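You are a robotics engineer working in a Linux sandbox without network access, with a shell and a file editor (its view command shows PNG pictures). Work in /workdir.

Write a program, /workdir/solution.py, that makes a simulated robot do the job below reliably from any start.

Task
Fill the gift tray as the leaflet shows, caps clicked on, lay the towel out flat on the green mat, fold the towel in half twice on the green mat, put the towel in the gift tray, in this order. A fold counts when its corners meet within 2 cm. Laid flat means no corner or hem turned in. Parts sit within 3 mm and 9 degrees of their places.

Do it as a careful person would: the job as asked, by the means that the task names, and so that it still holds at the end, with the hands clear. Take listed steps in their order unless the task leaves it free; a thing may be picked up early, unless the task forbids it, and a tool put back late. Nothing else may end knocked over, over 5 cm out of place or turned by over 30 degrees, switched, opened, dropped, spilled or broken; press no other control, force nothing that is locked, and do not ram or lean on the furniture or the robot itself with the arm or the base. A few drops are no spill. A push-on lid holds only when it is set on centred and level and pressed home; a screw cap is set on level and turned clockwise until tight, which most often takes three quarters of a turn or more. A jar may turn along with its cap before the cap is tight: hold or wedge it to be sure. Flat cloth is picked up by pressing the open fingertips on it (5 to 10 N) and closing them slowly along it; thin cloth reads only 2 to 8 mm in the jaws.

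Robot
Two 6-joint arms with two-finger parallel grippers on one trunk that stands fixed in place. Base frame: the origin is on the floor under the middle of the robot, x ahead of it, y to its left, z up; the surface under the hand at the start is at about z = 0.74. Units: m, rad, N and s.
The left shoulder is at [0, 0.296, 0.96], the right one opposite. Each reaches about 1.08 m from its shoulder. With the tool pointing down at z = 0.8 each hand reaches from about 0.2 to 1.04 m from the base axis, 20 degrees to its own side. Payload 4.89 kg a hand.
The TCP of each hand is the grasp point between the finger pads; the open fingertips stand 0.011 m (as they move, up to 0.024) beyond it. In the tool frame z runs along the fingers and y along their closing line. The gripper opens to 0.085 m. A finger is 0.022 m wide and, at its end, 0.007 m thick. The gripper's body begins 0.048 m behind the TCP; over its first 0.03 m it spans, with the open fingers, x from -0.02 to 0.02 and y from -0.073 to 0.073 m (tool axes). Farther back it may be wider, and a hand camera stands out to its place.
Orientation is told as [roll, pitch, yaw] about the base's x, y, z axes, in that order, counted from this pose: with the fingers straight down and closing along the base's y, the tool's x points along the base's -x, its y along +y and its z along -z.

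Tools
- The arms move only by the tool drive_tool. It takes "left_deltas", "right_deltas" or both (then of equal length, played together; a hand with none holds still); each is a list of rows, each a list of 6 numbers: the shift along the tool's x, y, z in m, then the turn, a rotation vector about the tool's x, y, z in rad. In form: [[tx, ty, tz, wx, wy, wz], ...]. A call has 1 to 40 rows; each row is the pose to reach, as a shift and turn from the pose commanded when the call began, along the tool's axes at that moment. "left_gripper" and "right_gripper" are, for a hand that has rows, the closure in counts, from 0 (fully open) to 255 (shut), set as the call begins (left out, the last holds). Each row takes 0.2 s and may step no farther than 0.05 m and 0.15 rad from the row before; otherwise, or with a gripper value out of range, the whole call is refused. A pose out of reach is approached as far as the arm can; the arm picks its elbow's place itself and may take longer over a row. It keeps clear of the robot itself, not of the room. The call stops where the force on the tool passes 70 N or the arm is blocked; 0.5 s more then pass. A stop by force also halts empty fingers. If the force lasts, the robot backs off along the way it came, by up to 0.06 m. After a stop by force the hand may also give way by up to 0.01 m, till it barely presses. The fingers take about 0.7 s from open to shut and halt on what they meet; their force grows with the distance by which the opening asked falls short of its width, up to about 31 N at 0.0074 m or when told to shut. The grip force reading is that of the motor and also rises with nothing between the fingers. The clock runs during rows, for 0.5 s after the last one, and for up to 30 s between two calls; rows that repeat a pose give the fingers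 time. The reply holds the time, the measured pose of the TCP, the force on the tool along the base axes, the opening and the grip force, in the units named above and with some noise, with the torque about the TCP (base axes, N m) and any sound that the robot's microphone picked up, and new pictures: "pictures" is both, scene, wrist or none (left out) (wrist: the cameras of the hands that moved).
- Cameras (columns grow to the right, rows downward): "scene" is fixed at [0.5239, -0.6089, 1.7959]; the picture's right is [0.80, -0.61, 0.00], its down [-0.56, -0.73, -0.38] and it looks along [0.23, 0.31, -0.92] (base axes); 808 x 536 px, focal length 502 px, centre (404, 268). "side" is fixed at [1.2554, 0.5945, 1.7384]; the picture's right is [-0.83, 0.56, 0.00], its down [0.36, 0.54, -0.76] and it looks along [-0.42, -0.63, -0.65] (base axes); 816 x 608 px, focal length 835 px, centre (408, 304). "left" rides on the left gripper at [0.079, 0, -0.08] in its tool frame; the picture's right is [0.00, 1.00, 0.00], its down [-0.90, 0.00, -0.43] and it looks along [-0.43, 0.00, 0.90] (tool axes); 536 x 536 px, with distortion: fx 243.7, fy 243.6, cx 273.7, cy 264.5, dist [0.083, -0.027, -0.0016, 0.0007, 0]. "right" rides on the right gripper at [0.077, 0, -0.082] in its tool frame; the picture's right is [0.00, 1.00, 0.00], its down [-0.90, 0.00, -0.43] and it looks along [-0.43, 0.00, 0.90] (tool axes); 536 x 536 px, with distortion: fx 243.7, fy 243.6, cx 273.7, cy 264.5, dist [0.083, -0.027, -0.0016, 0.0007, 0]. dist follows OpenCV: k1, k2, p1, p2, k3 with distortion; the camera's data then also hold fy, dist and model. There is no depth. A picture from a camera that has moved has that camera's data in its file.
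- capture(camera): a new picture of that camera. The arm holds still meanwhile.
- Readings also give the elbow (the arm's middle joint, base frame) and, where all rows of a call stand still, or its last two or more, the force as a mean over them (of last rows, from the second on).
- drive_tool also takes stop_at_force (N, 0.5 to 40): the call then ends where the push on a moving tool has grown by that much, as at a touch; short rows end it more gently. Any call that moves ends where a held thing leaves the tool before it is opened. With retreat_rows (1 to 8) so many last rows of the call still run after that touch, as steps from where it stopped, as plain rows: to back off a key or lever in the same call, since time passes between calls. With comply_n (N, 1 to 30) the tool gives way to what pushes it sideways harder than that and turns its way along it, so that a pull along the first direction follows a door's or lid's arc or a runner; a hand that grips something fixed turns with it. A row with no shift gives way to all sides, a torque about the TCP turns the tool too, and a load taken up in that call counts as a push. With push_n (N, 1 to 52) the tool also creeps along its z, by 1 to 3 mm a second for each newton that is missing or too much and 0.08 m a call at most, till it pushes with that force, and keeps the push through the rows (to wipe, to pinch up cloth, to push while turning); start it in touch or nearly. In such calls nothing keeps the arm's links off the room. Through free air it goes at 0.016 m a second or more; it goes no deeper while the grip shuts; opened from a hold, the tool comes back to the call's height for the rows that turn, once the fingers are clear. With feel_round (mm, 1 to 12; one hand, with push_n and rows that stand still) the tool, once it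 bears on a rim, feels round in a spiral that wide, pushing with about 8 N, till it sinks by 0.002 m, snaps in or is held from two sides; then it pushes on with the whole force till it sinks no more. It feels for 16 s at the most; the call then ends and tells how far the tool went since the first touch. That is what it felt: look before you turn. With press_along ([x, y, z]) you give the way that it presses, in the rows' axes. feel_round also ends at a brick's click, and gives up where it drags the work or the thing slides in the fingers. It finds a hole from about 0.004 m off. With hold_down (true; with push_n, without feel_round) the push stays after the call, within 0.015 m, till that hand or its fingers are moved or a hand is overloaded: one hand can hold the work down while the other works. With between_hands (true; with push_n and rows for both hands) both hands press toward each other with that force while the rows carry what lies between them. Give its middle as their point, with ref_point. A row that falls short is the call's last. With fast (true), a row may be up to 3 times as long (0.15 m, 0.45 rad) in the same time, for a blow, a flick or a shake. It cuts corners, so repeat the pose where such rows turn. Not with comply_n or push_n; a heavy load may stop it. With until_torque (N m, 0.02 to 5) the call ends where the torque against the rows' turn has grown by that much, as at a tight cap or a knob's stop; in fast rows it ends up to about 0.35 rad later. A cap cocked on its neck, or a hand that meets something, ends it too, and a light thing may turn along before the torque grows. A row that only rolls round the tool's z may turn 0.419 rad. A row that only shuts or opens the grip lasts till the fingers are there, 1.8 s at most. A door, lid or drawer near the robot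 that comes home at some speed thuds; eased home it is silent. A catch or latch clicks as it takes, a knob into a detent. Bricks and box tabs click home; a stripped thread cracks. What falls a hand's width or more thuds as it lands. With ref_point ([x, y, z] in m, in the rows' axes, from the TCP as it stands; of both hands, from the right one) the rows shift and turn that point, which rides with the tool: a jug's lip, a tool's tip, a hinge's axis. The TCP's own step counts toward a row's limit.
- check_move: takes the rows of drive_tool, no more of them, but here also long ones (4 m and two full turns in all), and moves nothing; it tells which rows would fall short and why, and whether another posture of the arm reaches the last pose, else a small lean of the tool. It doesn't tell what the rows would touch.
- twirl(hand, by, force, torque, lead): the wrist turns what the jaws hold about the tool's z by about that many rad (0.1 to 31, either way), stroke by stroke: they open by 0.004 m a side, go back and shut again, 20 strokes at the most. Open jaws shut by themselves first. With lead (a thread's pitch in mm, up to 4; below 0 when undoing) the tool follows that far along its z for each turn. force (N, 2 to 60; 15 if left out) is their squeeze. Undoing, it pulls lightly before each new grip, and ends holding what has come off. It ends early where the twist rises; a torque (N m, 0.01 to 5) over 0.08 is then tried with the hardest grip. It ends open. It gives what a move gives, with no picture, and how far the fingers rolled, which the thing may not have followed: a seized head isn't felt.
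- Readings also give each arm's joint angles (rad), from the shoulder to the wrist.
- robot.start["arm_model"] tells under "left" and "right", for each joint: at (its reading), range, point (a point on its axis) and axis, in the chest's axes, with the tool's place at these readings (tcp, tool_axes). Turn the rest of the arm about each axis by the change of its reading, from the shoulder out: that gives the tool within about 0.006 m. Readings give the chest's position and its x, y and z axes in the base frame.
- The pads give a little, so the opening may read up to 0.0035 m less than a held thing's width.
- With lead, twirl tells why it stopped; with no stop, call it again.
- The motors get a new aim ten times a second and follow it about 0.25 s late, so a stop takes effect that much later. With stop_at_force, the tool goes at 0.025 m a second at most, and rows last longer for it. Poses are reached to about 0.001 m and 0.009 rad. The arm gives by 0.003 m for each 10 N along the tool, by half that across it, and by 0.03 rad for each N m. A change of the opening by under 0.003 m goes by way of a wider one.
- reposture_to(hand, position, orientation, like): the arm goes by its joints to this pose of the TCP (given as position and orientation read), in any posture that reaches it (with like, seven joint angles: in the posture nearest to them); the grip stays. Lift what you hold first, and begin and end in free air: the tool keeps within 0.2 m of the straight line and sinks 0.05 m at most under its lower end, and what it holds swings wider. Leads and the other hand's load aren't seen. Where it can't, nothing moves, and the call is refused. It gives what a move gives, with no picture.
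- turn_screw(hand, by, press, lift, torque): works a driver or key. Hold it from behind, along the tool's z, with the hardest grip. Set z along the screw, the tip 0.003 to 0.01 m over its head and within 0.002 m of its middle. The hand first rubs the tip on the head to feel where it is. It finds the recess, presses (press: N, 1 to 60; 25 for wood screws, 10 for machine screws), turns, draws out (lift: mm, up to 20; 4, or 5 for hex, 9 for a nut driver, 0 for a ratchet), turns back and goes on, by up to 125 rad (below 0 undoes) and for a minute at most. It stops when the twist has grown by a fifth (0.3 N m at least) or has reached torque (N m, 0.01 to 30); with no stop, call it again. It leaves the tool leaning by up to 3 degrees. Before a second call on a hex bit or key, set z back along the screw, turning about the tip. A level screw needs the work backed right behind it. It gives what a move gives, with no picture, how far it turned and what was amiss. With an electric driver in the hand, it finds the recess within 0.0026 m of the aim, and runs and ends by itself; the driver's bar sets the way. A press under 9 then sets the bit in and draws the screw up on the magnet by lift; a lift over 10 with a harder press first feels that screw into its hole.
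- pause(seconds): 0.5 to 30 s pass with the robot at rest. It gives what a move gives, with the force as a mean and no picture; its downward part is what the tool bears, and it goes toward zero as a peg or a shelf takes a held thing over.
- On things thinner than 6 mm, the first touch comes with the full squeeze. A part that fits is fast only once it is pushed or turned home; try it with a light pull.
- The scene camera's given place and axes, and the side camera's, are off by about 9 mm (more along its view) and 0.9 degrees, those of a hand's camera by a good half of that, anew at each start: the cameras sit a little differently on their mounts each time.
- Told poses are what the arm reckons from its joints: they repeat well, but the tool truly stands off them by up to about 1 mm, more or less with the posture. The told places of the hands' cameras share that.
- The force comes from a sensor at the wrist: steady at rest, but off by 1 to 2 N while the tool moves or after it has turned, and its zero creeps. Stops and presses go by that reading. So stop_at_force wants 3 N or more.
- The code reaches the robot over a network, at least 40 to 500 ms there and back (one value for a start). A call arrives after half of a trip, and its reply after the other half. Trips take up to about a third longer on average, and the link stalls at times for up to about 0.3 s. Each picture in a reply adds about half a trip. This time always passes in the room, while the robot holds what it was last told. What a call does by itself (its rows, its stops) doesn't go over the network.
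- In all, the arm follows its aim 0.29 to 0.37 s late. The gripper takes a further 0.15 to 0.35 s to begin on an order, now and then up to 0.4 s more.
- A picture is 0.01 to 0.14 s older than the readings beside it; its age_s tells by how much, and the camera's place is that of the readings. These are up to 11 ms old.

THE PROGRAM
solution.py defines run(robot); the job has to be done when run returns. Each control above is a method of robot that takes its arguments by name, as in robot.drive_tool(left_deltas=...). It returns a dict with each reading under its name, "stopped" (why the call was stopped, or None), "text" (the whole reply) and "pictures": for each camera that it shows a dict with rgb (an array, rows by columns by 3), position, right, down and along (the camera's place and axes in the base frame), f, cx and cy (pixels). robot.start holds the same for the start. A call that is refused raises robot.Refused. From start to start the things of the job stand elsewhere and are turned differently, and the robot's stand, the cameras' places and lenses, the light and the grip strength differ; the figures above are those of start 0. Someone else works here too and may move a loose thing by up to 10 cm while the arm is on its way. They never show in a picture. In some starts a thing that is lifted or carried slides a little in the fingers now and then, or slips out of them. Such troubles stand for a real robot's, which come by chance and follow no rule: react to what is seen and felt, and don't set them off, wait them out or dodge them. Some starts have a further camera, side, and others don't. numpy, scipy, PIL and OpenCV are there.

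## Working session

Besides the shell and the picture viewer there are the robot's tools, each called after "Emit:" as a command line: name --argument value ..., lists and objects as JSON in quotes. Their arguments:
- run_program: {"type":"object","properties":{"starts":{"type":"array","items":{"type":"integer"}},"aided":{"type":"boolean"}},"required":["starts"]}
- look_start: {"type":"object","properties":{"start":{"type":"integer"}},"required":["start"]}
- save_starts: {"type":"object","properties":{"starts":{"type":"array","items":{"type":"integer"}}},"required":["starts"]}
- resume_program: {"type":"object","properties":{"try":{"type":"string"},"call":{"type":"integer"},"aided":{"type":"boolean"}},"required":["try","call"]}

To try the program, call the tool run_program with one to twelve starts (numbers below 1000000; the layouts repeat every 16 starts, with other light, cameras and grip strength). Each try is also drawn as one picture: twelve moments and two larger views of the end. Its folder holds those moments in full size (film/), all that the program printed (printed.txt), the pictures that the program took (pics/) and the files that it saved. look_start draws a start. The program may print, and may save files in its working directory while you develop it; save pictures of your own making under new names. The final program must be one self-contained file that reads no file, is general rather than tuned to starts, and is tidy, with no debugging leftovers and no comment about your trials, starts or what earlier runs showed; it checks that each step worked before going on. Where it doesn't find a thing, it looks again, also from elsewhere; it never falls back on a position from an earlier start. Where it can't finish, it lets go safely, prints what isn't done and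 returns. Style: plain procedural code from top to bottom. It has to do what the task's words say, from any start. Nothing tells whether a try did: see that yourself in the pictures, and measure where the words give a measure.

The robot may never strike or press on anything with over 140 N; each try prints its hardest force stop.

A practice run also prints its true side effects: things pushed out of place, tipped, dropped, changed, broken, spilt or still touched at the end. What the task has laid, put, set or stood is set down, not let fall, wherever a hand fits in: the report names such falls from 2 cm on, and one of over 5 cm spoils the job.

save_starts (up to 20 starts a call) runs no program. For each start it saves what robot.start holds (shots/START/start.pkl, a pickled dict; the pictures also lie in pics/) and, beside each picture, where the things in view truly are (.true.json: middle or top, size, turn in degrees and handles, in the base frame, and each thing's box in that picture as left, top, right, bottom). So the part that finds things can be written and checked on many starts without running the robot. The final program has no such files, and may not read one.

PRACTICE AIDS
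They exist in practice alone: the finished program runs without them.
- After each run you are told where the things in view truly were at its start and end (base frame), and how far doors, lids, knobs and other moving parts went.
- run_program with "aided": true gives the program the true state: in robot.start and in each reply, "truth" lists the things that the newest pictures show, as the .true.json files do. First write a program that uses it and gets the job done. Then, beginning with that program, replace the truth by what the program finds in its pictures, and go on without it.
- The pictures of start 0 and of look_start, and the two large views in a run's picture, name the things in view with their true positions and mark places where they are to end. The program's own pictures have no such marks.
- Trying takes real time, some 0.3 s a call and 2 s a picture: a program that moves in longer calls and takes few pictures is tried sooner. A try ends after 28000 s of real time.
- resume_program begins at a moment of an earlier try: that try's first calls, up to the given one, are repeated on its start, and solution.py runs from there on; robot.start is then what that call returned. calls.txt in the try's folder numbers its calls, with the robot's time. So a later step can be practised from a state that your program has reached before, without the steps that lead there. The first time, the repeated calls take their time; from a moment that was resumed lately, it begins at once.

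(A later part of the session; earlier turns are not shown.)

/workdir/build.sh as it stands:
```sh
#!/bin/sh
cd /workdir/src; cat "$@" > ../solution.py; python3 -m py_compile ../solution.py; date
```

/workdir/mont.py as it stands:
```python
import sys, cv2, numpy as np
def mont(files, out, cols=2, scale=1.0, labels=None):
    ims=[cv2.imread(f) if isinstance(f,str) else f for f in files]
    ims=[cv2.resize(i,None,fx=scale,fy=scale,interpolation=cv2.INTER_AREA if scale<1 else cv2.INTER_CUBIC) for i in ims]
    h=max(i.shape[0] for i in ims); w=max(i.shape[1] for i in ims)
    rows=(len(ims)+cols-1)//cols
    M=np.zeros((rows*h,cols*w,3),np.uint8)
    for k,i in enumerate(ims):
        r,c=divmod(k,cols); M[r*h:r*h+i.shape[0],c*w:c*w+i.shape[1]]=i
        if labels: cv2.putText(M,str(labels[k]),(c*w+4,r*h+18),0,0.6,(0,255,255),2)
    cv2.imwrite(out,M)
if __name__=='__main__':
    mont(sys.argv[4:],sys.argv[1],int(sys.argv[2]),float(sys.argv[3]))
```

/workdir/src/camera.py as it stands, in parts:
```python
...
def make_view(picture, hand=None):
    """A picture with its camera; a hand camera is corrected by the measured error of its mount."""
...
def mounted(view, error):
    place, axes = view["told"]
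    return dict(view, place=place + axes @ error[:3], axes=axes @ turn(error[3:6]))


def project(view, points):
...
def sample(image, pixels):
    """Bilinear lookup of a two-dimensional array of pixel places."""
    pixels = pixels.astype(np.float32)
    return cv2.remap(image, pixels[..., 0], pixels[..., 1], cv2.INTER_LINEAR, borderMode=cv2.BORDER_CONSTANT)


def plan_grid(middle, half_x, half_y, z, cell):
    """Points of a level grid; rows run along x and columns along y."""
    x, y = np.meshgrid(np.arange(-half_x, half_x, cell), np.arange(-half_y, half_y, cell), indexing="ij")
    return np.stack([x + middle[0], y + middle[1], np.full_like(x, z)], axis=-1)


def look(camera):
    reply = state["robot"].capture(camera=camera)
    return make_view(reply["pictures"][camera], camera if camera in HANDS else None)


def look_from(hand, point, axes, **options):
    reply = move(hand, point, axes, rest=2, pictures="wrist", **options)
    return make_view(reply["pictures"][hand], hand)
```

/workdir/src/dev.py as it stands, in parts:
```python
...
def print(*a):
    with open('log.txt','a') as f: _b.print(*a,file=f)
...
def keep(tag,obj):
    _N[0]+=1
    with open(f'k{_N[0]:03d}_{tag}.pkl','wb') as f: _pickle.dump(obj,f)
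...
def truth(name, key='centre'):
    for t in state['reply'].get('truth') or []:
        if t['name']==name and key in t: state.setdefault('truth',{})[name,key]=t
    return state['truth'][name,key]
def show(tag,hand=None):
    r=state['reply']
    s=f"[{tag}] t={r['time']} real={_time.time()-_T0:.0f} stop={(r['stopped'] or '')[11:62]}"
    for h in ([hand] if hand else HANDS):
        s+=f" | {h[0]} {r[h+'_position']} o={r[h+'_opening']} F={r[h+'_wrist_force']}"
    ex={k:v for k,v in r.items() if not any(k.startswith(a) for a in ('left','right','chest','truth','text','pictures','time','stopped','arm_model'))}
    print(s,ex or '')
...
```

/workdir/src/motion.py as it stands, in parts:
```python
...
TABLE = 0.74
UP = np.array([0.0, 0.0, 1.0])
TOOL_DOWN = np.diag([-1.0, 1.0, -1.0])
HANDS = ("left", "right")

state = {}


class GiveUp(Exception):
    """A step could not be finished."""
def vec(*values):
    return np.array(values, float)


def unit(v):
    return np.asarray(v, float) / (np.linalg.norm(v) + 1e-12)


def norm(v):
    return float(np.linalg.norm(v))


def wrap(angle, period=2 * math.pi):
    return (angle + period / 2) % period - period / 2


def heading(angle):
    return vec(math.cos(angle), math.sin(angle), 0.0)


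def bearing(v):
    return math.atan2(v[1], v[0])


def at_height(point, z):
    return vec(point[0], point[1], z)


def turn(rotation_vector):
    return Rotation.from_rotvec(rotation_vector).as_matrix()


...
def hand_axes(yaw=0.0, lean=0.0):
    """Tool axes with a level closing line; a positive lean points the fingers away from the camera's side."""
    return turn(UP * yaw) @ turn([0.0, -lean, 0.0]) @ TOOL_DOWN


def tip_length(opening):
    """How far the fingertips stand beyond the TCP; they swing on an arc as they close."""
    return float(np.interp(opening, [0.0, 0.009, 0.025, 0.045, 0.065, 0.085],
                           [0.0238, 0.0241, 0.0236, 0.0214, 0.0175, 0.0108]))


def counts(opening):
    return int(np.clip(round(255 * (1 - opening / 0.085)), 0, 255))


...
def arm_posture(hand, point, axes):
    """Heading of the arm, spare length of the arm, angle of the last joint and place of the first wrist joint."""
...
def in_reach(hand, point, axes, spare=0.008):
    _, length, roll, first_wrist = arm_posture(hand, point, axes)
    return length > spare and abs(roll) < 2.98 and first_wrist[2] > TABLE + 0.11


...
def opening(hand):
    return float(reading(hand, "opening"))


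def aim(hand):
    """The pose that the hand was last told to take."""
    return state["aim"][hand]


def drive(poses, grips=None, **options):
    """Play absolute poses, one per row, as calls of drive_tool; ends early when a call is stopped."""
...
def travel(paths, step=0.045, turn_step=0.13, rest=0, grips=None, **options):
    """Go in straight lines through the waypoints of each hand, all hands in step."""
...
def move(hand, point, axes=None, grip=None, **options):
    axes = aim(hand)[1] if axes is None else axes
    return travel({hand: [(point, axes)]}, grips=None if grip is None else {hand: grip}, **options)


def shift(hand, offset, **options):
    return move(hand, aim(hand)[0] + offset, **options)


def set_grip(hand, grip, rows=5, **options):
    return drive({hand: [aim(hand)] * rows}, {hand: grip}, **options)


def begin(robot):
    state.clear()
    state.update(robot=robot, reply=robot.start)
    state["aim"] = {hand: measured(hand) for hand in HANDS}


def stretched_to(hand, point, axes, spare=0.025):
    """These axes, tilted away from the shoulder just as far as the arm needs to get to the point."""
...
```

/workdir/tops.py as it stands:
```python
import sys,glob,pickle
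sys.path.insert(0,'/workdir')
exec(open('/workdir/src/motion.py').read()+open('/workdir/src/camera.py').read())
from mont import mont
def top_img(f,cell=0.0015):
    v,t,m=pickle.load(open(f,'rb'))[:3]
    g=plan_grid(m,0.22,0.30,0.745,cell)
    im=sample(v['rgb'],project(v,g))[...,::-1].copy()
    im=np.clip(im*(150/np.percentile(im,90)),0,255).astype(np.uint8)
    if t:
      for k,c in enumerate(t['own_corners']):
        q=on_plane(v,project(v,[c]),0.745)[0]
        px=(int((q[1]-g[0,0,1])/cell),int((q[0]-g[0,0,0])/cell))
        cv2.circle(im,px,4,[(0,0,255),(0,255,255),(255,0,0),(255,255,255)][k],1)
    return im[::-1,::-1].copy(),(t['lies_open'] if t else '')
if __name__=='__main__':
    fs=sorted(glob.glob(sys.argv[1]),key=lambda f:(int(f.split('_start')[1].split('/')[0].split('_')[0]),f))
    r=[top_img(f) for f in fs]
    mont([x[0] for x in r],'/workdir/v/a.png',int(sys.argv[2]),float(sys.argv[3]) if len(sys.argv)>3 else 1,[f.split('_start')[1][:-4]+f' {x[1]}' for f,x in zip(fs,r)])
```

View /workdir/v/a.png

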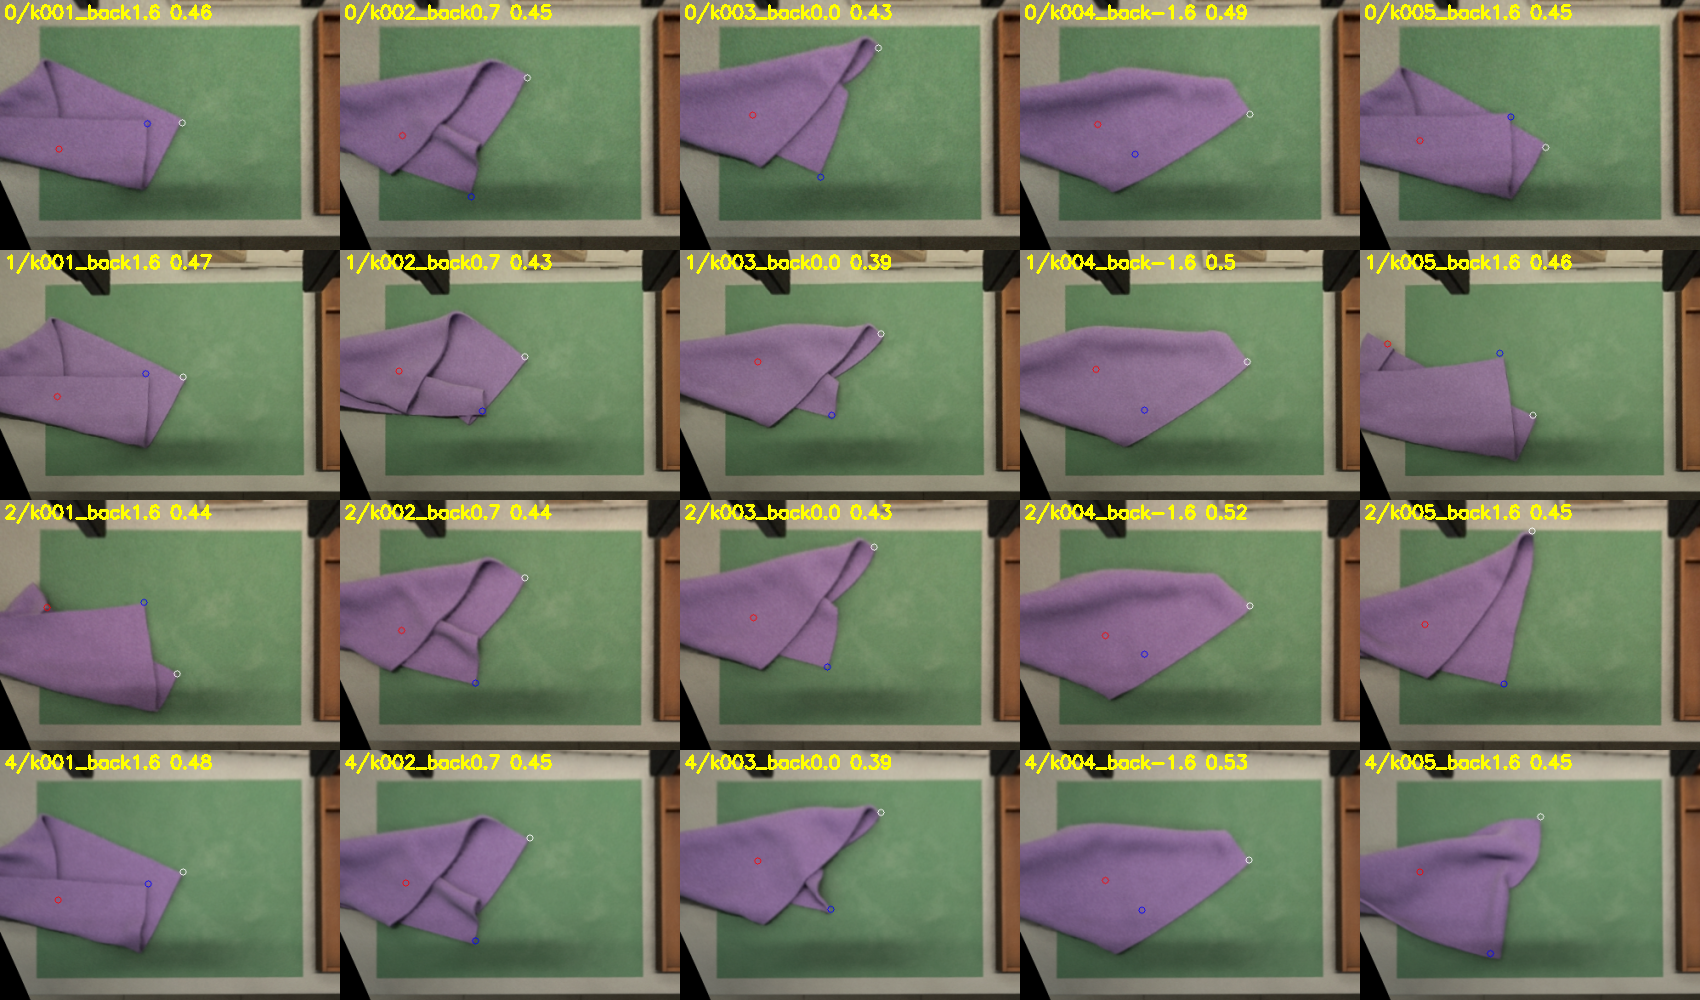

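```bash
cd /workdir
cat >> src/camera.py <<'E'


def viewpoint(hand, target, distance, yaw, lean=0.0):
    """A tool pose whose camera has the target in the part of its picture that the fingers leave free."""
    axes = hand_axes(yaw, lean)
    for _ in range(3):
        sight = axes @ unit([-0.1, 0.0, 1.0])
        point = target - sight * distance - axes @ CAMERA_PLACE
        axes = stretched_to(hand, point, axes)
    return point, axes


def gripper_boxes(width):
    """The gripper as boxes (lowest corner, highest corner) in tool axes, for a given opening."""
    inner, tip = width / 2, tip_length(width)
    knuckle = 0.06 + 0.013 * width / 0.085
    boxes = [((-0.02, -0.04, -0.08), (0.02, 0.04, -0.048)), ((-0.04, -0.04, -0.15), (0.04, 0.04, -0.072))]
    finger = [((-0.011, inner, tip - 0.038), (0.011, inner + 0.0075, tip)),
              ((-0.008, inner, tip - 0.038), (0.008, inner + 0.014, tip - 0.02)),
              ((-0.014, inner, tip - 0.054), (0.014, inner + 0.031, tip - 0.038)),
              ((-0.02, min(inner, 0.02), -0.08), (0.02, (inner + 0.031 + knuckle) / 2, tip - 0.05)),
              ((-0.014, 0.02, -0.1), (0.014, knuckle, -0.048))]
    for low, high in finger:
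        boxes += [(low, high), ((low[0], -high[1], low[2]), (high[0], -low[1], high[2]))]
    return [(np.array(low), np.array(high)) for low, high in boxes]


def box_points(low, high, spacing):
    grids = [np.linspace(a, b, int((b - a) / spacing) + 2) for a, b in zip(low, high)]
    points = np.stack(np.meshgrid(*grids, indexing="ij"), axis=-1).reshape(-1, 3)
    return points[((points == low) | (points == high)).any(axis=1)]


def free_pixels(view, margin=5):
    """Where the picture shows the room and not the camera's own gripper."""
    free = np.ones(view["rgb"].shape[:2], np.uint8)
    if view["hand"]:
        point, axes = view["tool"]
        for low, high in gripper_boxes(view["opening"]):
            points = box_points(low, high, 0.01) @ axes.T + point
            points = points[(points - view["place"]) @ view["axes"][:, 2] > 0.01]
            cv2.fillConvexPoly(free, cv2.convexHull(project(view, points).round().astype(np.int32)), 0)
    free[:2], free[-2:], free[:, :2], free[:, -2:] = 0, 0, 0, 0
    return cv2.erode(free, cv2.getStructuringElement(cv2.MORPH_ELLIPSE, (2 * margin + 1, 2 * margin + 1)))


def colour_ratios(rgb, blur=1.0):
    """Logarithms of red over green and of blue over green, which shade leaves as they are."""
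    logs = np.log(cv2.GaussianBlur(rgb.astype(np.float32), (0, 0), blur) + 6)
    return logs[..., 0] - logs[..., 1], logs[..., 2] - logs[..., 1]


def largest_patch(mask):
    count, labels, stats, _ = cv2.connectedComponentsWithStats(mask.astype(np.uint8), connectivity=4)
    return labels == 1 + np.argmax(stats[1:, cv2.CC_STAT_AREA]) if count > 1 else np.zeros(mask.shape, bool)


def find_edges(view, image, free, points, tangents, reach, signed=False):
    """Seek the clearest step in the image across each piece of a model edge.

    Returns the pixels found, the normals that were searched along and the strength of each step.
    With signed, only steps down toward the right of the tangent, as seen from above, count.
    """
    pixels = project(view, points)
    along = project(view, points + tangents * 0.001) - pixels
    along /= np.linalg.norm(along, axis=1, keepdims=True) + 1e-9
    normals = np.column_stack([-along[:, 1], along[:, 0]])
    offsets = np.arange(-reach - 1, reach + 1.01, 0.5)
    line = pixels[:, None] + normals[:, None] * offsets[None, :, None]
    profile = sum(sample(image, line + along[:, None] * side) for side in (-1.5, 0.0, 1.5)) / 3
    profile = profile.reshape(len(points), len(offsets), -1)
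    step = profile[:, :-4] - profile[:, 4:]
    step = step[..., 0] if signed else np.linalg.norm(step, axis=2)
    offsets = offsets[2:-2]
    best = np.argmax(step * (1 - 0.3 * (offsets / reach) ** 2), axis=1)
    inner = np.clip(best, 1, len(offsets) - 2)
    before, peak, after = (step[np.arange(len(points)), inner + k] for k in (-1, 0, 1))
    fine = 0.25 * (after - before) / np.maximum(2 * peak - before - after, 1e-6)
    usable = (best == inner) & (np.abs(fine) < 0.75) & sample(free, line).all(axis=1)
    found = pixels + normals * (offsets[inner] + np.clip(fine, -0.75, 0.75))[:, None]
    return found, normals, np.where(usable, peak, 0.0)


def outline(corners, spacing, trim=0.0):
    """Points and tangents along a closed polygon, leaving out a stretch at each corner."""
    points, tangents = [], []
    for a, b in zip(corners, np.roll(corners, -1, axis=0)):
        steps = np.linspace(trim, norm(b - a) - trim, max(2, int(norm(b - a) / spacing)))
        points += [a + unit(b - a) * s for s in steps]
        tangents += [unit(b - a)] * len(steps)
    return np.array(points), np.array(tangents)


def rectangle(middle, half_x, half_y, yaw=0.0):
    """Corners, counter-clockwise from above."""
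    return np.array([middle + heading(yaw) * half_x * i + heading(yaw + math.pi / 2) * half_y * j
                     for i, j in ((1, 1), (-1, 1), (-1, -1), (1, -1))])


# ---------------------------------------------------------------- the mat, and the cameras' mounts measured on it

def park(hand):
    return move(hand, vec(0.42, 0.42 if hand == "left" else -0.6, 1.06), hand_axes())


def rough_mat(view):
    """Middle and yaw of the green mat in one picture, or None."""
    grid = plan_grid((0.8, 0.0), 0.45, 0.7, TABLE, 0.004)
    red, blue = colour_ratios(view["rgb"])
    green = ((red < -0.17) & (blue < -0.15)).astype(np.uint8) * free_pixels(view)
    patch = largest_patch(cv2.morphologyEx(sample(green, project(view, grid)), cv2.MORPH_OPEN, np.ones((3, 3))))
    if patch.sum() < 2000:
        return None
    middle, sides, angle = cv2.minAreaRect(grid[patch][:, :2].astype(np.float32))
    if np.abs(np.sort(sides) - MAT_SIZE).max() > 0.05:
        return None
    return vec(*middle, TABLE), wrap(math.radians(angle), math.pi / 2)


def fit_mount(views, middle, yaw):
    """Fit the error of a camera's mount, and the mat, to the mat's edges in that camera's pictures."""
    images = [cv2.GaussianBlur(v["rgb"].astype(np.float32), (0, 0), 0.8) @ np.float32([-0.5, 1, -0.5]) for v in views]
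    frees = [free_pixels(v, 22) for v in views]
    square, sides = outline(rectangle(np.zeros(3), 1.0, 1.0), 0.025, 0.03)

    def border(x):
        axes = turn(UP * x[9])
        return (square * vec(x[10], x[11], 0) / 2) @ axes.T + x[6:9], sides @ axes.T

    def errors(x):
        points = border(x)[0]
        misses = [np.sum((project(mounted(v, x), points[good]) - found) * normals, axis=1)
                  for v, (good, found, normals) in zip(views, edges)]
        return np.concatenate(misses + [(x - guess) / spread])

    guess = np.r_[np.zeros(6), middle, yaw, MAT_SIZE]
    spread = np.r_[[0.01] * 3, [0.02] * 3, 0.05, 0.05, 0.0005, 0.1, 0.002, 0.002]
    x = guess
    for reach in (36, 16, 7, 3, 3):
        edges = []
        for view, image, free in zip(views, images, frees):
            found, normals, strength = find_edges(mounted(view, x), image, free, *border(x), reach, signed=True)
            good = strength > 5
            edges.append((good, found[good], normals[good]))
        fit = optimize.least_squares(errors, x, x_scale=spread, loss="soft_l1", f_scale=reach / 10)
        x = fit.x
    return x, float(np.median(np.abs(fit.fun))), len(fit.fun)


def calibrate(hand):
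    """Measure how the hand's camera sits on its mount, by looking at the mat from several sides."""
    middle, yaw = state["mat"]
    side = 1.0 if hand == "left" else -1.0
    corner = middle + turn(UP * yaw) @ (vec(-MAT_SIZE[0], side * MAT_SIZE[1], 0) / 2)
    between = (middle + corner) / 2
    plan = [(between, 0.42, 0.0, 0.0), (between, 0.36, 1.3, -0.25), (corner, 0.2, 2.2, 0.0), (corner, 0.22, 0.9, 0.4),
            (corner, 0.2, 0.0, -0.35), (corner, 0.22, -0.9, 0.4), (corner, 0.2, -2.2, 0.0), (between, 0.36, -1.3, -0.25)]
    views = [look_from(hand, *viewpoint(hand, target, distance, angle - 0.3 * side, lean), grip=0)
             for target, distance, angle, lean in plan]
    keep("calib_" + hand, (views, middle, yaw))
    x, miss, count = fit_mount(views, middle, yaw)
    print("calib", hand, x.round(4), miss, count)
    if miss > 0.8 or count < 200:
        return False
    state["mount"][hand] = x[:6]
    state["mat"] = at_height(x[6:9], TABLE), x[9]
    return True
E
python3 - <<'E'
s=open('/workdir/src/motion.py').read()
s=s.replace('HANDS = ("left", "right")\n','HANDS = ("left", "right")\nCAMERA_PLACE = np.array([0.078, 0.0, -0.081])\nMAT_SIZE = np.array([0.35, 0.47])\n')
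s=s.replace("state.update(robot=robot, reply=robot.start)","state.update(robot=robot, reply=robot.start, mount={})")
open('/workdir/src/motion.py','w').write(s)
E
cat > src/e2.py <<'E'

def run(robot):
    begin(robot)
    park('left'); park('right')
    v=look('scene'); keep('scene',v)
    state['mat']=rough_mat(v); print(state['mat'])
    calibrate('left'); park('left')
    calibrate('right')
    m=state['mat'][0]
    vs=[]
    for dx,dy,yaw in [(0.1,-0.36,0),(0.13,-0.52,0),(0.13,-0.68,0),(-0.08,-0.68,0),(-0.08,-0.52,0)]:
        vs.append(look_from('right',*viewpoint('right',m+vec(dx,dy,0),0.3,yaw)))
    for g in (80,160,255):
        vs.append(look_from('right',aim('right')[0],None,grip=g,step=0.001)); 
        set_grip('right',g,rows=5); vs[-1]=look('right')
    keep('survey',(vs,state['mat'],state['mount']))
E
./build.sh motion.py camera.py dev.py e2.py
cat > ld.py <<'E'
import sys,glob,pickle,json,time
sys.path.insert(0,'/workdir')
from mont import mont
def load_src(*names):
    import builtins
    g=sys._getframe(1).f_globals
    exec(compile(''.join(open('/workdir/src/'+n+'.py').read() for n in names),'src','exec'),g)
    g.setdefault('keep',lambda *a:None)
def true_things(i):
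    T={}
    for j in (i%16,i%16+16):
      for c in ['scene','left','right','side']:
        try:
            for t in json.load(open(f'/workdir/shots/{j}/pics/000_{c}.true.json'))['things']:
                T[t['name']+('_top' if 'top' in t else '')]=t
        except FileNotFoundError: pass
    return T
def start_of(f): return int(f.split('_start')[1].split('/')[0].split('_')[0])
def files(p): return sorted(glob.glob('/workdir/runs/'+p),key=lambda f:(start_of(f),f))
def pk(f): return pickle.load(open(f,'rb'))
E
python3 - <<'E'
from ld import *
load_src('motion','camera')
for i in range(32):
    d=pk(f'shots/{i}/start.pkl'); T=true_things(i)
    r=rough_mat(make_view(d['pictures']['scene']))
    t=T['gift tray_top']['top']
    print(i,None if r is None else ((r[0][:2]-[t[0]+.022,t[1]+.355]).round(3).tolist(),round(r[1],3)),end='; ')
E
```

```text
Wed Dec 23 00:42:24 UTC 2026
0 ([0.013, 0.002], 0.0); 1 ([0.007, -0.006], 0.0); 2 ([-0.013, -0.004], 0.0); 3 ([0.003, 0.022], 0.0); 4 ([-0.008, 0.01], 0.016); 5 ([0.017, -0.006], 0.0); 6 ([-0.003, -0.02], 0.0); 7 ([0.006, 0.011], -0.029); 8 ([-0.003, 0.008], 0.0); 9 ([-0.007, 0.006], 0.0); 10 ([-0.005, -0.008], 0.0); 11 ([-0.008, 0.018], -0.016); 12 ([0.009, -0.015], -0.015); 13 ([-0.002, 0.005], -0.011); 14 ([0.009, 0.006], 0.0); 15 ([-0.019, 0.014], 0.0); 16 ([-0.009, -0.008], 0.0); 17 ([0.019, 0.03], 0.0); 18 ([-0.003, -0.006], 0.0); 19 ([-0.009, 0.01], 0.0); 20 ([0.005, -0.012], 0.0); 21 ([0.016, 0.01], -0.015); 22 ([-0.013, 0.018], 0.0); 23 ([-0.001, 0.02], 0.0); 24 ([-0.001, 0.004], 0.0); 25 ([0.003, 0.002], 0.0); 26 ([-0.022, 0.011], 0.015); 27 ([0.009, -0.012], 0.0); 28 ([-0.007, 0.016], 0.0); 29 ([0.007, -0.008], 0.0); 30 ([-0.009, 0.016], 0.0); 31 ([-0.009, -0.006], 0.019); 
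```

Emit:
run_program --starts '[0,18,4,27]'

```text
start 0: the program ran to its end; ended at 90 s after 34 calls; force stops 0; side effects: none; picture: runs/008_start0/film.png
truly, at the start (base frame, m): cork insert middle [0.847, -0.646, 0.767], turned 107.0 degrees; mist bottle middle [0.756, -0.546, 0.791], turned 159.0 degrees; balm tin middle [0.651, -0.702, 0.756], turned 46.0 degrees; gift case middle [1.01, -0.596, 0.749], turned -92.0 degrees; gift card middle [0.654, -0.639, 0.777], turned -176.0 degrees; mist cap middle [0.584, -0.561, 0.751], turned -78.0 degrees; balm lid middle [0.684, -0.562, 0.757], turned 59.0 degrees; towel middle [0.761, -0.026, 0.76], its own corners [[0.688, -0.082, 0.77], [0.635, -0.018, 0.743], [0.684, -0.01, 0.757], [0.85, -0.112, 0.75]], 28% lying open; green mat top [0.775, -0.04, 0.74], turned 90.0 degrees; gift tray top [0.753, -0.395, 0.746], turned -90.0 degrees; gift tray middle [0.785, -0.395, 0.752], turned -90.0 degrees; gift board middle [0.799, -0.595, 0.75], turned -176.0 degrees
truly, at the end (base frame, m): cork insert middle [0.847, -0.646, 0.767], turned 107.0 degrees; mist bottle middle [0.756, -0.546, 0.791], turned 159.0 degrees; balm tin middle [0.651, -0.702, 0.756], turned 46.0 degrees; gift case middle [1.01, -0.596, 0.749], turned -92.0 degrees; gift card middle [0.654, -0.639, 0.777], turned -176.0 degrees; mist cap middle [0.584, -0.561, 0.751], turned -78.0 degrees; balm lid middle [0.684, -0.562, 0.757], turned 59.0 degrees; towel middle [0.761, -0.026, 0.76], its own corners [[0.688, -0.082, 0.77], [0.635, -0.018, 0.743], [0.684, -0.01, 0.757], [0.85, -0.112, 0.75]], 28% lying open; green mat top [0.775, -0.04, 0.74], turned 90.0 degrees; gift tray top [0.753, -0.395, 0.746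], turned -90.0 degrees; gift board middle [0.799, -0.595, 0.75], turned -176.0 degrees; gift tray middle [0.785, -0.395, 0.752], turned -90.0 degrees; yellow pyjama top middle [0.93, -0.915, 0.768], its own corners (two of the hem, then the upper outer ends) [[0.867, -0.898, 0.742], [0.896, -0.985, 0.742], [0.926, -1.012, 0.741], [0.886, -0.833, 0.741]], the middle of its top edge [1.03, -0.936, 0.742], 20% lying open

start 18: the program ran to its end; ended at 80 s after 34 calls; force stops 0; side effects: none; picture: runs/008_start18/film.png
truly, at the start (base frame, m): cork insert middle [0.85, -0.686, 0.767], turned -180.0 degrees; mist bottle middle [0.678, -0.644, 0.791], turned -76.0 degrees; balm tin middle [0.79, -0.623, 0.767], turned 26.0 degrees; gift case middle [0.97, -0.621, 0.755], turned 176.0 degrees; gift card middle [0.637, -0.685, 0.777], turned -180.0 degrees; mist cap middle [0.613, -0.74, 0.751], turned 151.0 degrees; balm lid middle [0.728, -0.783, 0.746], turned 163.0 degrees; towel middle [0.742, -0.054, 0.761], its own corners [[0.653, -0.069, 0.771], [0.639, 0.015, 0.743], [0.703, 0.036, 0.782], [0.768, -0.171, 0.752]], 26% lying open; green mat top [0.775, -0.09, 0.74], turned 90.0 degrees; gift tray top [0.753, -0.445, 0.746], turned -90.0 degrees; gift board middle [0.785, -0.65, 0.75], turned -180.0 degrees; gift tray middle [0.785, -0.445, 0.752], turned -90.0 degrees
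truly, at the end (base frame, m): cork insert middle [0.85, -0.686, 0.767], turned -180.0 degrees; mist bottle middle [0.678, -0.644, 0.791], turned -76.0 degrees; balm tin middle [0.79, -0.623, 0.767], turned 26.0 degrees; gift case middle [0.97, -0.621, 0.755], turned 176.0 degrees; gift card middle [0.637, -0.685, 0.777], turned -180.0 degrees; mist cap middle [0.613, -0.74, 0.751], turned 151.0 degrees; balm lid middle [0.728, -0.783, 0.746], turned 163.0 degrees; towel middle [0.742, -0.054, 0.761], its own corners [[0.653, -0.069, 0.771], [0.639, 0.015, 0.743], [0.703, 0.036, 0.782], [0.768, -0.171, 0.752]], 26% lying open; green mat top [0.775, -0.09, 0.74], turned 90.0 degrees; gift tray top [0.753, -0.445, 0.746], turned -90.0 degrees; gift board middle [0.785, -0.65, 0.75], turned -180.0 degrees; gift tray middle [0.785, -0.445, 0.752], turned -90.0 degrees; gift leaflet middle [1.087, -0.347, 0.873], turned -88.0 degrees; yellow pyjama top middle [0.93, -0.965, 0.768], its own corners (two of the hem, then the upper outer ends) [[0.867, -0.948, 0.742], [0.896, -1.035, 0.742], [0.927, -1.062, 0.741], [0.886, -0.883, 0.741]], the middle of its top edge [1.03, -0.986, 0.741], 20% lying open

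start 4: the program ran to its end; ended at 88 s after 34 calls; force stops 0; side effects: none; picture: runs/008_start4/film.png
truly, at the start (base frame, m): cork insert middle [0.773, -0.73, 0.756], turned -167.0 degrees; mist bottle middle [1.022, -0.528, 0.78], turned 139.0 degrees; balm tin middle [1.025, -0.635, 0.756], turned 166.0 degrees; gift case middle [0.95, -0.643, 0.76], turned 103.0 degrees; gift card middle [0.687, -0.635, 0.777], turned -180.0 degrees; mist cap middle [0.633, -0.587, 0.753], turned -98.0 degrees; balm lid middle [0.82, -0.616, 0.757], turned 121.0 degrees; towel middle [0.832, 0.036, 0.761], its own corners [[0.734, -0.079, 0.744], [0.711, 0.072, 0.743], [0.769, 0.104, 0.781], [0.9, -0.063, 0.743]], 29% lying open; green mat top [0.825, -0.04, 0.74], turned 90.0 degrees; gift tray top [0.803, -0.395, 0.746], turned -90.0 degrees
truly, at the end (base frame, m): cork insert middle [0.773, -0.73, 0.756], turned -167.0 degrees; mist bottle middle [1.022, -0.528, 0.78], turned 139.0 degrees; balm tin middle [1.025, -0.635, 0.756], turned 166.0 degrees; gift case middle [0.95, -0.643, 0.76], turned 103.0 degrees; gift card middle [0.687, -0.635, 0.777], turned -180.0 degrees; mist cap middle [0.633, -0.587, 0.753], turned -98.0 degrees; balm lid middle [0.82, -0.616, 0.757], turned 121.0 degrees; towel middle [0.832, 0.036, 0.761], its own corners [[0.734, -0.079, 0.744], [0.711, 0.072, 0.743], [0.769, 0.104, 0.781], [0.9, -0.063, 0.743]], 29% lying open; green mat top [0.825, -0.04, 0.74], turned 90.0 degrees; gift tray top [0.803, -0.395, 0.746], turned -90.0 degrees; gift board middle [0.835, -0.6, 0.75], turned -180.0 degrees; gift tray middle [0.835, -0.395, 0.752], turned -90.0 degrees; yellow pyjama top middle [0.98, -0.915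, 0.768], its own corners (two of the hem, then the upper outer ends) [[0.917, -0.898, 0.742], [0.946, -0.985, 0.742], [0.976, -1.012, 0.741], [0.936, -0.833, 0.741]], the middle of its top edge [1.08, -0.936, 0.742], 20% lying open

start 27: the program ran to its end; ended at 82 s after 34 calls; force stops 0; side effects: none; picture: runs/008_start27/film.png
truly, at the start (base frame, m): cork insert middle [0.909, -0.732, 0.763], turned -82.0 degrees; mist bottle middle [0.769, -0.582, 0.791], turned -145.0 degrees; balm tin middle [0.812, -0.735, 0.756], turned 88.0 degrees; gift case middle [0.916, -0.545, 0.76], turned -49.0 degrees; gift card middle [0.712, -0.65, 0.777], turned -175.0 degrees; mist cap middle [1.043, -0.599, 0.756], turned -27.0 degrees; balm lid middle [0.7, -0.59, 0.757], turned -97.0 degrees; towel middle [0.808, -0.038, 0.761], its own corners [[0.73, -0.099, 0.773], [0.678, -0.036, 0.743], [0.732, -0.021, 0.754], [0.894, -0.12, 0.743]], 29% lying open; green mat top [0.825, -0.04, 0.74], turned 90.0 degrees; gift tray top [0.803, -0.395, 0.746], turned -90.0 degrees
truly, at the end (base frame, m): cork insert middle [0.909, -0.732, 0.763], turned -82.0 degrees; mist bottle middle [0.769, -0.582, 0.791], turned -145.0 degrees; balm tin middle [0.812, -0.735, 0.756], turned 88.0 degrees; gift case middle [0.916, -0.545, 0.76], turned -49.0 degrees; gift card middle [0.712, -0.65, 0.777], turned -175.0 degrees; mist cap middle [1.043, -0.599, 0.756], turned -27.0 degrees; balm lid middle [0.7, -0.59, 0.757], turned -97.0 degrees; towel middle [0.808, -0.038, 0.761], its own corners [[0.73, -0.099, 0.773], [0.678, -0.036, 0.743], [0.732, -0.021, 0.754], [0.894, -0.12, 0.743]], 29% lying open; green mat top [0.825, -0.04, 0.74],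 turned 90.0 degrees; gift tray top [0.803, -0.395, 0.746], turned -90.0 degrees; gift board middle [0.856, -0.603, 0.75], turned -175.0 degrees; gift tray middle [0.835, -0.395, 0.752], turned -90.0 degrees; yellow pyjama top middle [0.98, -0.915, 0.769], its own corners (two of the hem, then the upper outer ends) [[0.917, -0.897, 0.742], [0.946, -0.985, 0.742], [0.978, -1.012, 0.741], [0.938, -0.834, 0.741]], the middle of its top edge [1.074, -0.936, 0.755], 20% lying open
```

```bash
cd /workdir; R=$(ls runs | tail -1 | cut -c1-3); cat runs/${R}_start*/log.txt | tr -s ' '
```

```text
(array([ 0.78799999, -0.038 , 0.74 ]), 0.0)
calib left [-1.900e-03 9.200e-03 -3.900e-03 -1.100e-02 -5.000e-03 2.900e-03
 7.747e-01 -4.080e-02 7.400e-01 -1.000e-04 3.500e-01 4.702e-01] 0.09761840670922511 1251
calib right [-1.600e-03 -8.600e-03 -4.000e-03 -9.300e-03 2.000e-04 4.000e-03
 7.753e-01 -4.040e-02 7.387e-01 -1.000e-04 3.498e-01 4.698e-01] 0.18540984330697302 1179
(array([ 0.77199996, -0.096 , 0.74 ]), 0.0)
calib left [-5.000e-04 0.000e+00 -2.300e-03 -3.000e-03 -1.400e-03 -1.900e-03
 7.747e-01 -8.940e-02 7.399e-01 -6.000e-04 3.495e-01 4.697e-01] 0.12769717378293918 1179
calib right [-1.400e-03 6.000e-04 -6.300e-03 3.000e-03 1.110e-02 4.000e-03
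 7.748e-01 -9.000e-02 7.386e-01 -1.600e-03 3.500e-01 4.705e-01] 0.14430973906523076 1186
(array([ 0.83399999, -0.052 , 0.74 ]), 0.0)
calib left [-0.0031 -0.0026 -0.003 0.0032 0.0051 0.002 0.8246 -0.0396 0.7406
 0.001 0.3497 0.4696] 0.11157678168563584 1179
calib right [-8.000e-04 1.900e-03 3.200e-03 -3.600e-03 2.400e-03 -6.800e-03
 8.254e-01 -3.970e-02 7.394e-01 4.000e-04 3.502e-01 4.704e-01] 0.08919641027536851 1187
(array([ 0.81691945, -0.02948359, 0.74 ]), 0.017855277961139393)
calib left [ 1.000e-03 0.000e+00 5.000e-04 -2.100e-03 7.500e-03 -1.700e-03
 8.253e-01 -3.900e-02 7.404e-01 3.000e-04 3.501e-01 4.700e-01] 0.1126418710965356 1157
calib right [-7.000e-04 2.000e-04 6.400e-03 -7.200e-03 1.500e-03 4.600e-03
 8.243e-01 -3.850e-02 7.390e-01 1.500e-03 3.501e-01 4.705e-01] 0.1079184566273453 1143
```

```bash
cd /workdir
cat > src/towel.py <<'E'


# ---------------------------------------------------------------- seeing the towel

TOWEL_SIZE = np.array([0.24, 0.36])
CLOTH_TOP = TABLE + 0.003
PINCH_INSET = 0.035
PINCH_WIDTH = 0.065


class Slipped(Exception):
    """A hand does not hold what it should."""


def on_mat(x, y, z=TABLE):
    middle, yaw = state["mat"]
    return at_height(middle + turn(UP * yaw) @ vec(x, y, 0), z)


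def other(hand):
    return "right" if hand == "left" else "left"


def towel_outline(view, z=CLOTH_TOP):
    """The towel's outline seen from above, one point every millimetre, or None."""
    grid = plan_grid(on_mat(0, -0.03), 0.28, 0.48, z, 0.001)
    red, blue = colour_ratios(view["rgb"], 0.8)
    purple = sample(np.where(free_pixels(view) > 0, blue + 0.3 * red, -1).astype(np.float32), project(view, grid))
    patch = largest_patch(cv2.morphologyEx(np.uint8(purple > 0.12), cv2.MORPH_OPEN, np.ones((3, 3))))
    if patch.sum() < 5000:
        return None
    border = max(cv2.findContours(np.uint8(patch), cv2.RETR_EXTERNAL, cv2.CHAIN_APPROX_NONE)[0], key=len)[:, 0]
    points = ndimage.gaussian_filter1d(grid[border[:, 1], border[:, 0]], 1.0, axis=0, mode="wrap")
    if area(points) < 0:
        points = points[::-1]
    length = np.r_[0, np.cumsum(np.linalg.norm(np.diff(points, axis=0), axis=1))]
    return np.column_stack([np.interp(np.arange(0, length[-1], 0.001), length, points[:, k]) for k in range(3)])


def area(points):
    following = np.roll(points, -1, axis=0)
    return float(np.sum(points[:, 0] * following[:, 1] - points[:, 1] * following[:, 0]) / 2)


def outline_tips(points):
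    """The pointed places of an outline, each with its angle, its two legs and the direction into the cloth."""
    ahead, behind = np.roll(points, -25, axis=0) - points, np.roll(points, 25, axis=0) - points
    angles = np.arctan2(np.cross(ahead, behind)[:, 2], np.sum(ahead * behind, axis=1)) % (2 * math.pi)
    tips = []
    for i in np.flatnonzero((angles == ndimage.minimum_filter1d(angles, 41, mode="wrap")) & (angles < 2.4)):
        legs, bend = [], 0.0
        for way in (1, -1):
            leg = points[(i + way * np.arange(5, 36)) % len(points)]
            legs.append(unit(leg[-1] - leg[0]))
            bend += np.abs(np.cross(leg - leg[0], legs[-1])[:, 2]).max()
        angle = math.acos(np.clip(legs[0] @ legs[1], -1, 1))
        tips.append({"point": points[i], "legs": legs, "inward": bearing(legs[0] + legs[1]), "angle": angle,
                     "doubt": abs(angle - math.pi / 2) + 100 * bend})
    return tips


def see_towel(hand, target, distance=0.42):
    """Outline of the towel from above; looks again from higher up where it finds none."""
    for extra in (0.0, 0.08):
        view = look_from(hand, *viewpoint(hand, target, distance + extra, 0.0), grip=0)
        points = towel_outline(view)
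        keep("towel", (view, dev_towel(), state["mat"][0], points))
        if points is not None:
            return points
    raise GiveUp("the towel is nowhere to be seen")


def fitted_rectangle(points):
    """Corners of the smallest rectangle round an outline: far left, near left, near right, far right."""
    middle, sides, angle = cv2.minAreaRect(points[:, :2].astype(np.float32))
    corners = rectangle(vec(*middle, CLOTH_TOP), sides[0] / 2, sides[1] / 2, math.radians(angle))
    return np.roll(corners, -np.argmax((corners - corners.mean(axis=0)) @ heading(state["mat"][1] + math.pi / 4)), axis=0)


def lies_flat(points):
    corners = fitted_rectangle(points)
    sides = np.sort([norm(corners[0] - corners[1]), norm(corners[1] - corners[2])])
    gaps = [np.linalg.norm(points - corner, axis=1).min() for corner in corners]
    print("   flat?", sides.round(4), np.round(gaps, 4), round(area(points) / TOWEL_SIZE.prod(), 3))
    return max(gaps) < 0.012 and (sides > TOWEL_SIZE - 0.008).all() and area(points) > 0.96 * TOWEL_SIZE.prod()


# ---------------------------------------------------------------- handling cloth

def fingertip_pose(tip, axes, width=0.0):
    return tip - axes[:, 2] * tip_length(width), axes


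def pinch_axes(hand, point, inward, later=()):
    """Tool axes for a pinch whose ridge runs along inward, such that the wrist can follow the later directions."""
    options = []
    for flip in (0.0, math.pi):
        arm = arm_posture(hand, point, hand_axes())[0]
        roll = wrap(inward + flip - arm)
        if any(abs(roll + wrap(angle - inward)) > 2.85 for angle in later):
            continue
        for lean in np.arange(-0.6, 0.41, 0.05):
            axes = hand_axes(inward + flip, lean)
            if all(in_reach(hand, *fingertip_pose(at_height(point, z), axes)) for z in (TABLE, TABLE + 0.06)):
                options.append((abs(lean) + 0.05 * flip + 0.02 * abs(roll), flip, axes))
    return min(options, key=lambda option: option[0])[1:] if options else None


def pinch(hand, point, inward, later=(), width=PINCH_WIDTH, force=7):
    """Press the open fingertips on the cloth and close them; the hand stays down on the table."""
    found = pinch_axes(hand, point, inward, later)
    if found is None:
        raise Slipped("out of reach")
    state["flip"][hand], axes = found
    travel({hand: [fingertip_pose(at_height(point, TABLE + z), axes, width) for z in (0.075, 0.018)]},
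           grips={hand: counts(width)})
    move(hand, *fingertip_pose(at_height(point, TABLE - 0.005), axes, width), step=0.004, stop_at_force=5)
    set_grip(hand, 255, rows=4, push_n=force)
    show("pinched", hand)
    shift(hand, UP * 0.004)


def holding(hand, tip, inward):
    """The pose in which a hand holds its pinch at tip with the ridge along inward."""
    return fingertip_pose(tip, stretched_to(hand, tip + UP * 0.024, hand_axes(inward + state["flip"][hand])))


def carry_cloth(paths, step=0.025, rest=0):
    """Move pinches through waypoints (tip, inward) and make sure that the cloth has come along."""
    reply = travel({hand: [holding(hand, *goal) for goal in path] for hand, path in paths.items()}, step=step, rest=rest)
    show("carried"); dev_towel()
    if reply["stopped"] or min(opening(hand) for hand in paths) < 0.0015:
        raise Slipped("the towel left the fingers")


def let_go(hands, width=0.05):
    drive({hand: [aim(hand)] * 4 for hand in hands}, {hand: counts(width) for hand in hands})
    travel({hand: [(aim(hand)[0] + UP * 0.07, stretched_to(hand, aim(hand)[0] + UP * 0.07, aim(hand)[1]))]
            for hand in hands}, step=0.02)


def pinch_corner(hand, tip, later=()):
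    point = tip["point"] + heading(tip["inward"]) * PINCH_INSET
    pinch(hand, point, tip["inward"], later)
    return point


def drag_out(tip):
    """Hang the towel from a tip in the left hand and draw it over the mat, so that its lowest corner trails flat."""
    point = pinch_corner("left", tip, later=())
    back = state["mat"][1] - math.pi / 2
    carry_cloth({"left": [(at_height(point, TABLE + 0.04), tip["inward"])]}, step=0.01)
    carry_cloth({"left": [(on_mat(-0.05, 0.0, TABLE + 0.36), tip["inward"]), (on_mat(-0.05, -0.03, TABLE + 0.48), tip["inward"]),
                          (on_mat(-0.03, -0.19, TABLE + 0.48), back)]}, step=0.035, rest=4)
    end = on_mat(-0.03, 0.31, TABLE + 0.03)
    carry_cloth({"left": [(on_mat(-0.03, -0.14, TABLE + 0.43), back), (on_mat(-0.03, 0.11, TABLE + 0.25), back), (end, back)]})
    tips = outline_tips(see_towel("right", on_mat(-0.02, -0.05), 0.36))
    trailing = max(tips, key=lambda t: norm(t["point"] - end))
    return trailing, norm(trailing["point"] - end), end


def spread_diagonal(corner, end):
    """Take the diagonal in both hands and lay it down so that the two other corners trail apart."""
    yaw = state["mat"][1]
    inward = {"left": yaw - math.pi / 2, "right": yaw + math.pi / 2}
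    point = pinch_corner("right", corner, later=[inward["right"]])
    half = min(norm(end - point), norm(TOWEL_SIZE) - 2 * PINCH_INSET) / 2 - 0.004
    carry_cloth({"right": [(at_height(point, TABLE + 0.04), corner["inward"])]}, step=0.01)
    path = [(-0.1, 0.24), (-0.2, 0.24), (-0.16, 0.19), (0.0, 0.09), (0.11, 0.015)]
    carry_cloth({hand: [(on_mat(x, side * half, TABLE + z), inward[hand]) for x, z in path]
                 for hand, side in (("left", 1), ("right", -1))})


def lay_by_long_edge(way):
    """Hang the towel from the long edge in the hands and draw it flat on the mat, away (+1) or toward the robot (-1)."""
    half = TOWEL_SIZE[1] / 2 - PINCH_INSET * math.sqrt(0.5) - 0.002
    inward = {hand: state["mat"][1] + math.atan2(-side, -way) for hand, side in (("left", 1), ("right", -1))}
    start, end = (-0.2, 0.075) if way > 0 else (0.17, -0.125)
    path = [(0.0, 0.26), (start, 0.26), (start + way * 0.04, 0.21), (end - way * 0.1, 0.07), (end, 0.008)]
    carry_cloth({hand: [(on_mat(x, side * half, TABLE + z), inward[hand]) for x, z in path]
                 for hand, side in (("left", 1), ("right", -1))})
    let_go(HANDS)


def unfold(points):
    """From a heap to a towel drawn out by one long edge."""
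    tips = [t for t in outline_tips(points) if pinch_axes("left", t["point"], t["inward"])]
    tip = min(tips, key=lambda t: t["doubt"])
    for _ in range(3):
        corner, length, end = drag_out(tip)
        print("   trailing", corner["point"].round(3), round(length, 3), round(corner["angle"], 2))
        if length > norm(TOWEL_SIZE) - PINCH_INSET - 0.03:
            break
        park("right")
        let_go(["left"])
        tip = corner
    else:
        raise Slipped("no corner was caught")
    diagonal = unit(at_height(end - corner["point"], 0))
    short_leg = min(corner["legs"], key=lambda leg: leg @ diagonal)
    mover = "right" if np.cross(diagonal, short_leg)[2] > 0 else "left"
    print("   mover", mover, [round(float(leg @ diagonal), 2) for leg in corner["legs"]])
    spread_diagonal(corner, end)
    let_go([mover])
    side = 1 if mover == "left" else -1
    tips = outline_tips(see_towel(mover, on_mat(-0.03, 0.05 * side), 0.32))
    tip = min(tips, key=lambda t: norm(t["point"] - on_mat(-0.09, 0.083 * side)))
    point = pinch_corner(mover, tip, later=[state["mat"][1] - side * math.pi / 4])
    carry_cloth({mover: [(at_height(point, TABLE + 0.04), tip["inward"])]}, step=0.01)
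    lay_by_long_edge(-1)
E
cat >> src/dev.py <<'E'
def dev_towel():
    try:
        t=truth('towel'); print('   towel',t['own_corners'],t['lies_open']); return t
    except KeyError: return None
E
sed -i 's/mount={})/mount={}, flip={})/' src/motion.py
cat > src/e3.py <<'E'

def run(robot):
    begin(robot)
    park('left'); park('right')
    state['mat']=rough_mat(look('scene'))
    calibrate('left'); park('left')
    calibrate('right')
    print(state['mount'],state['mat'])
    pts=see_towel('right',on_mat(0,0)); park('right')
    try:
        unfold(pts)
    except Slipped as e:
        print('SLIP',e); let_go(HANDS)
    park('left')
    pts=see_towel('right',on_mat(0,0))
    print(lies_flat(pts))
E
python3 - <<'E'
s=open('/workdir/tops.py').read()
s=s.replace("+open('/workdir/src/camera.py').read())","+open('/workdir/src/camera.py').read()+open('/workdir/src/towel.py').read())")
s=s.replace("v,t,m=pickle.load(open(f,'rb'))[:3]","D=pickle.load(open(f,'rb')); v,t,m=D[:3]")
s=s.replace("    return im[::-1","""    if len(D)>3 and D[3] is not None:
        P=lambda q:(int((q[1]-g[0,0,1])/cell),int((q[0]-g[0,0,0])/cell))
        for q in D[3][::6]: cv2.circle(im,P(q),0,(0,0,0),1)
        for tp in outline_tips(D[3]): cv2.line(im,P(tp['point']),P(tp['point']+0.02*heading(tp['inward'])),(0,140,255),1)
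    return im[::-1""")
s=s.replace("g=plan_grid(m,0.22,0.30,","g=plan_grid(m,0.21,0.28,")
open('/workdir/tops.py','w').write(s)
E
./build.sh motion.py camera.py towel.py dev.py e3.py
```

```text
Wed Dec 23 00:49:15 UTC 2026
```

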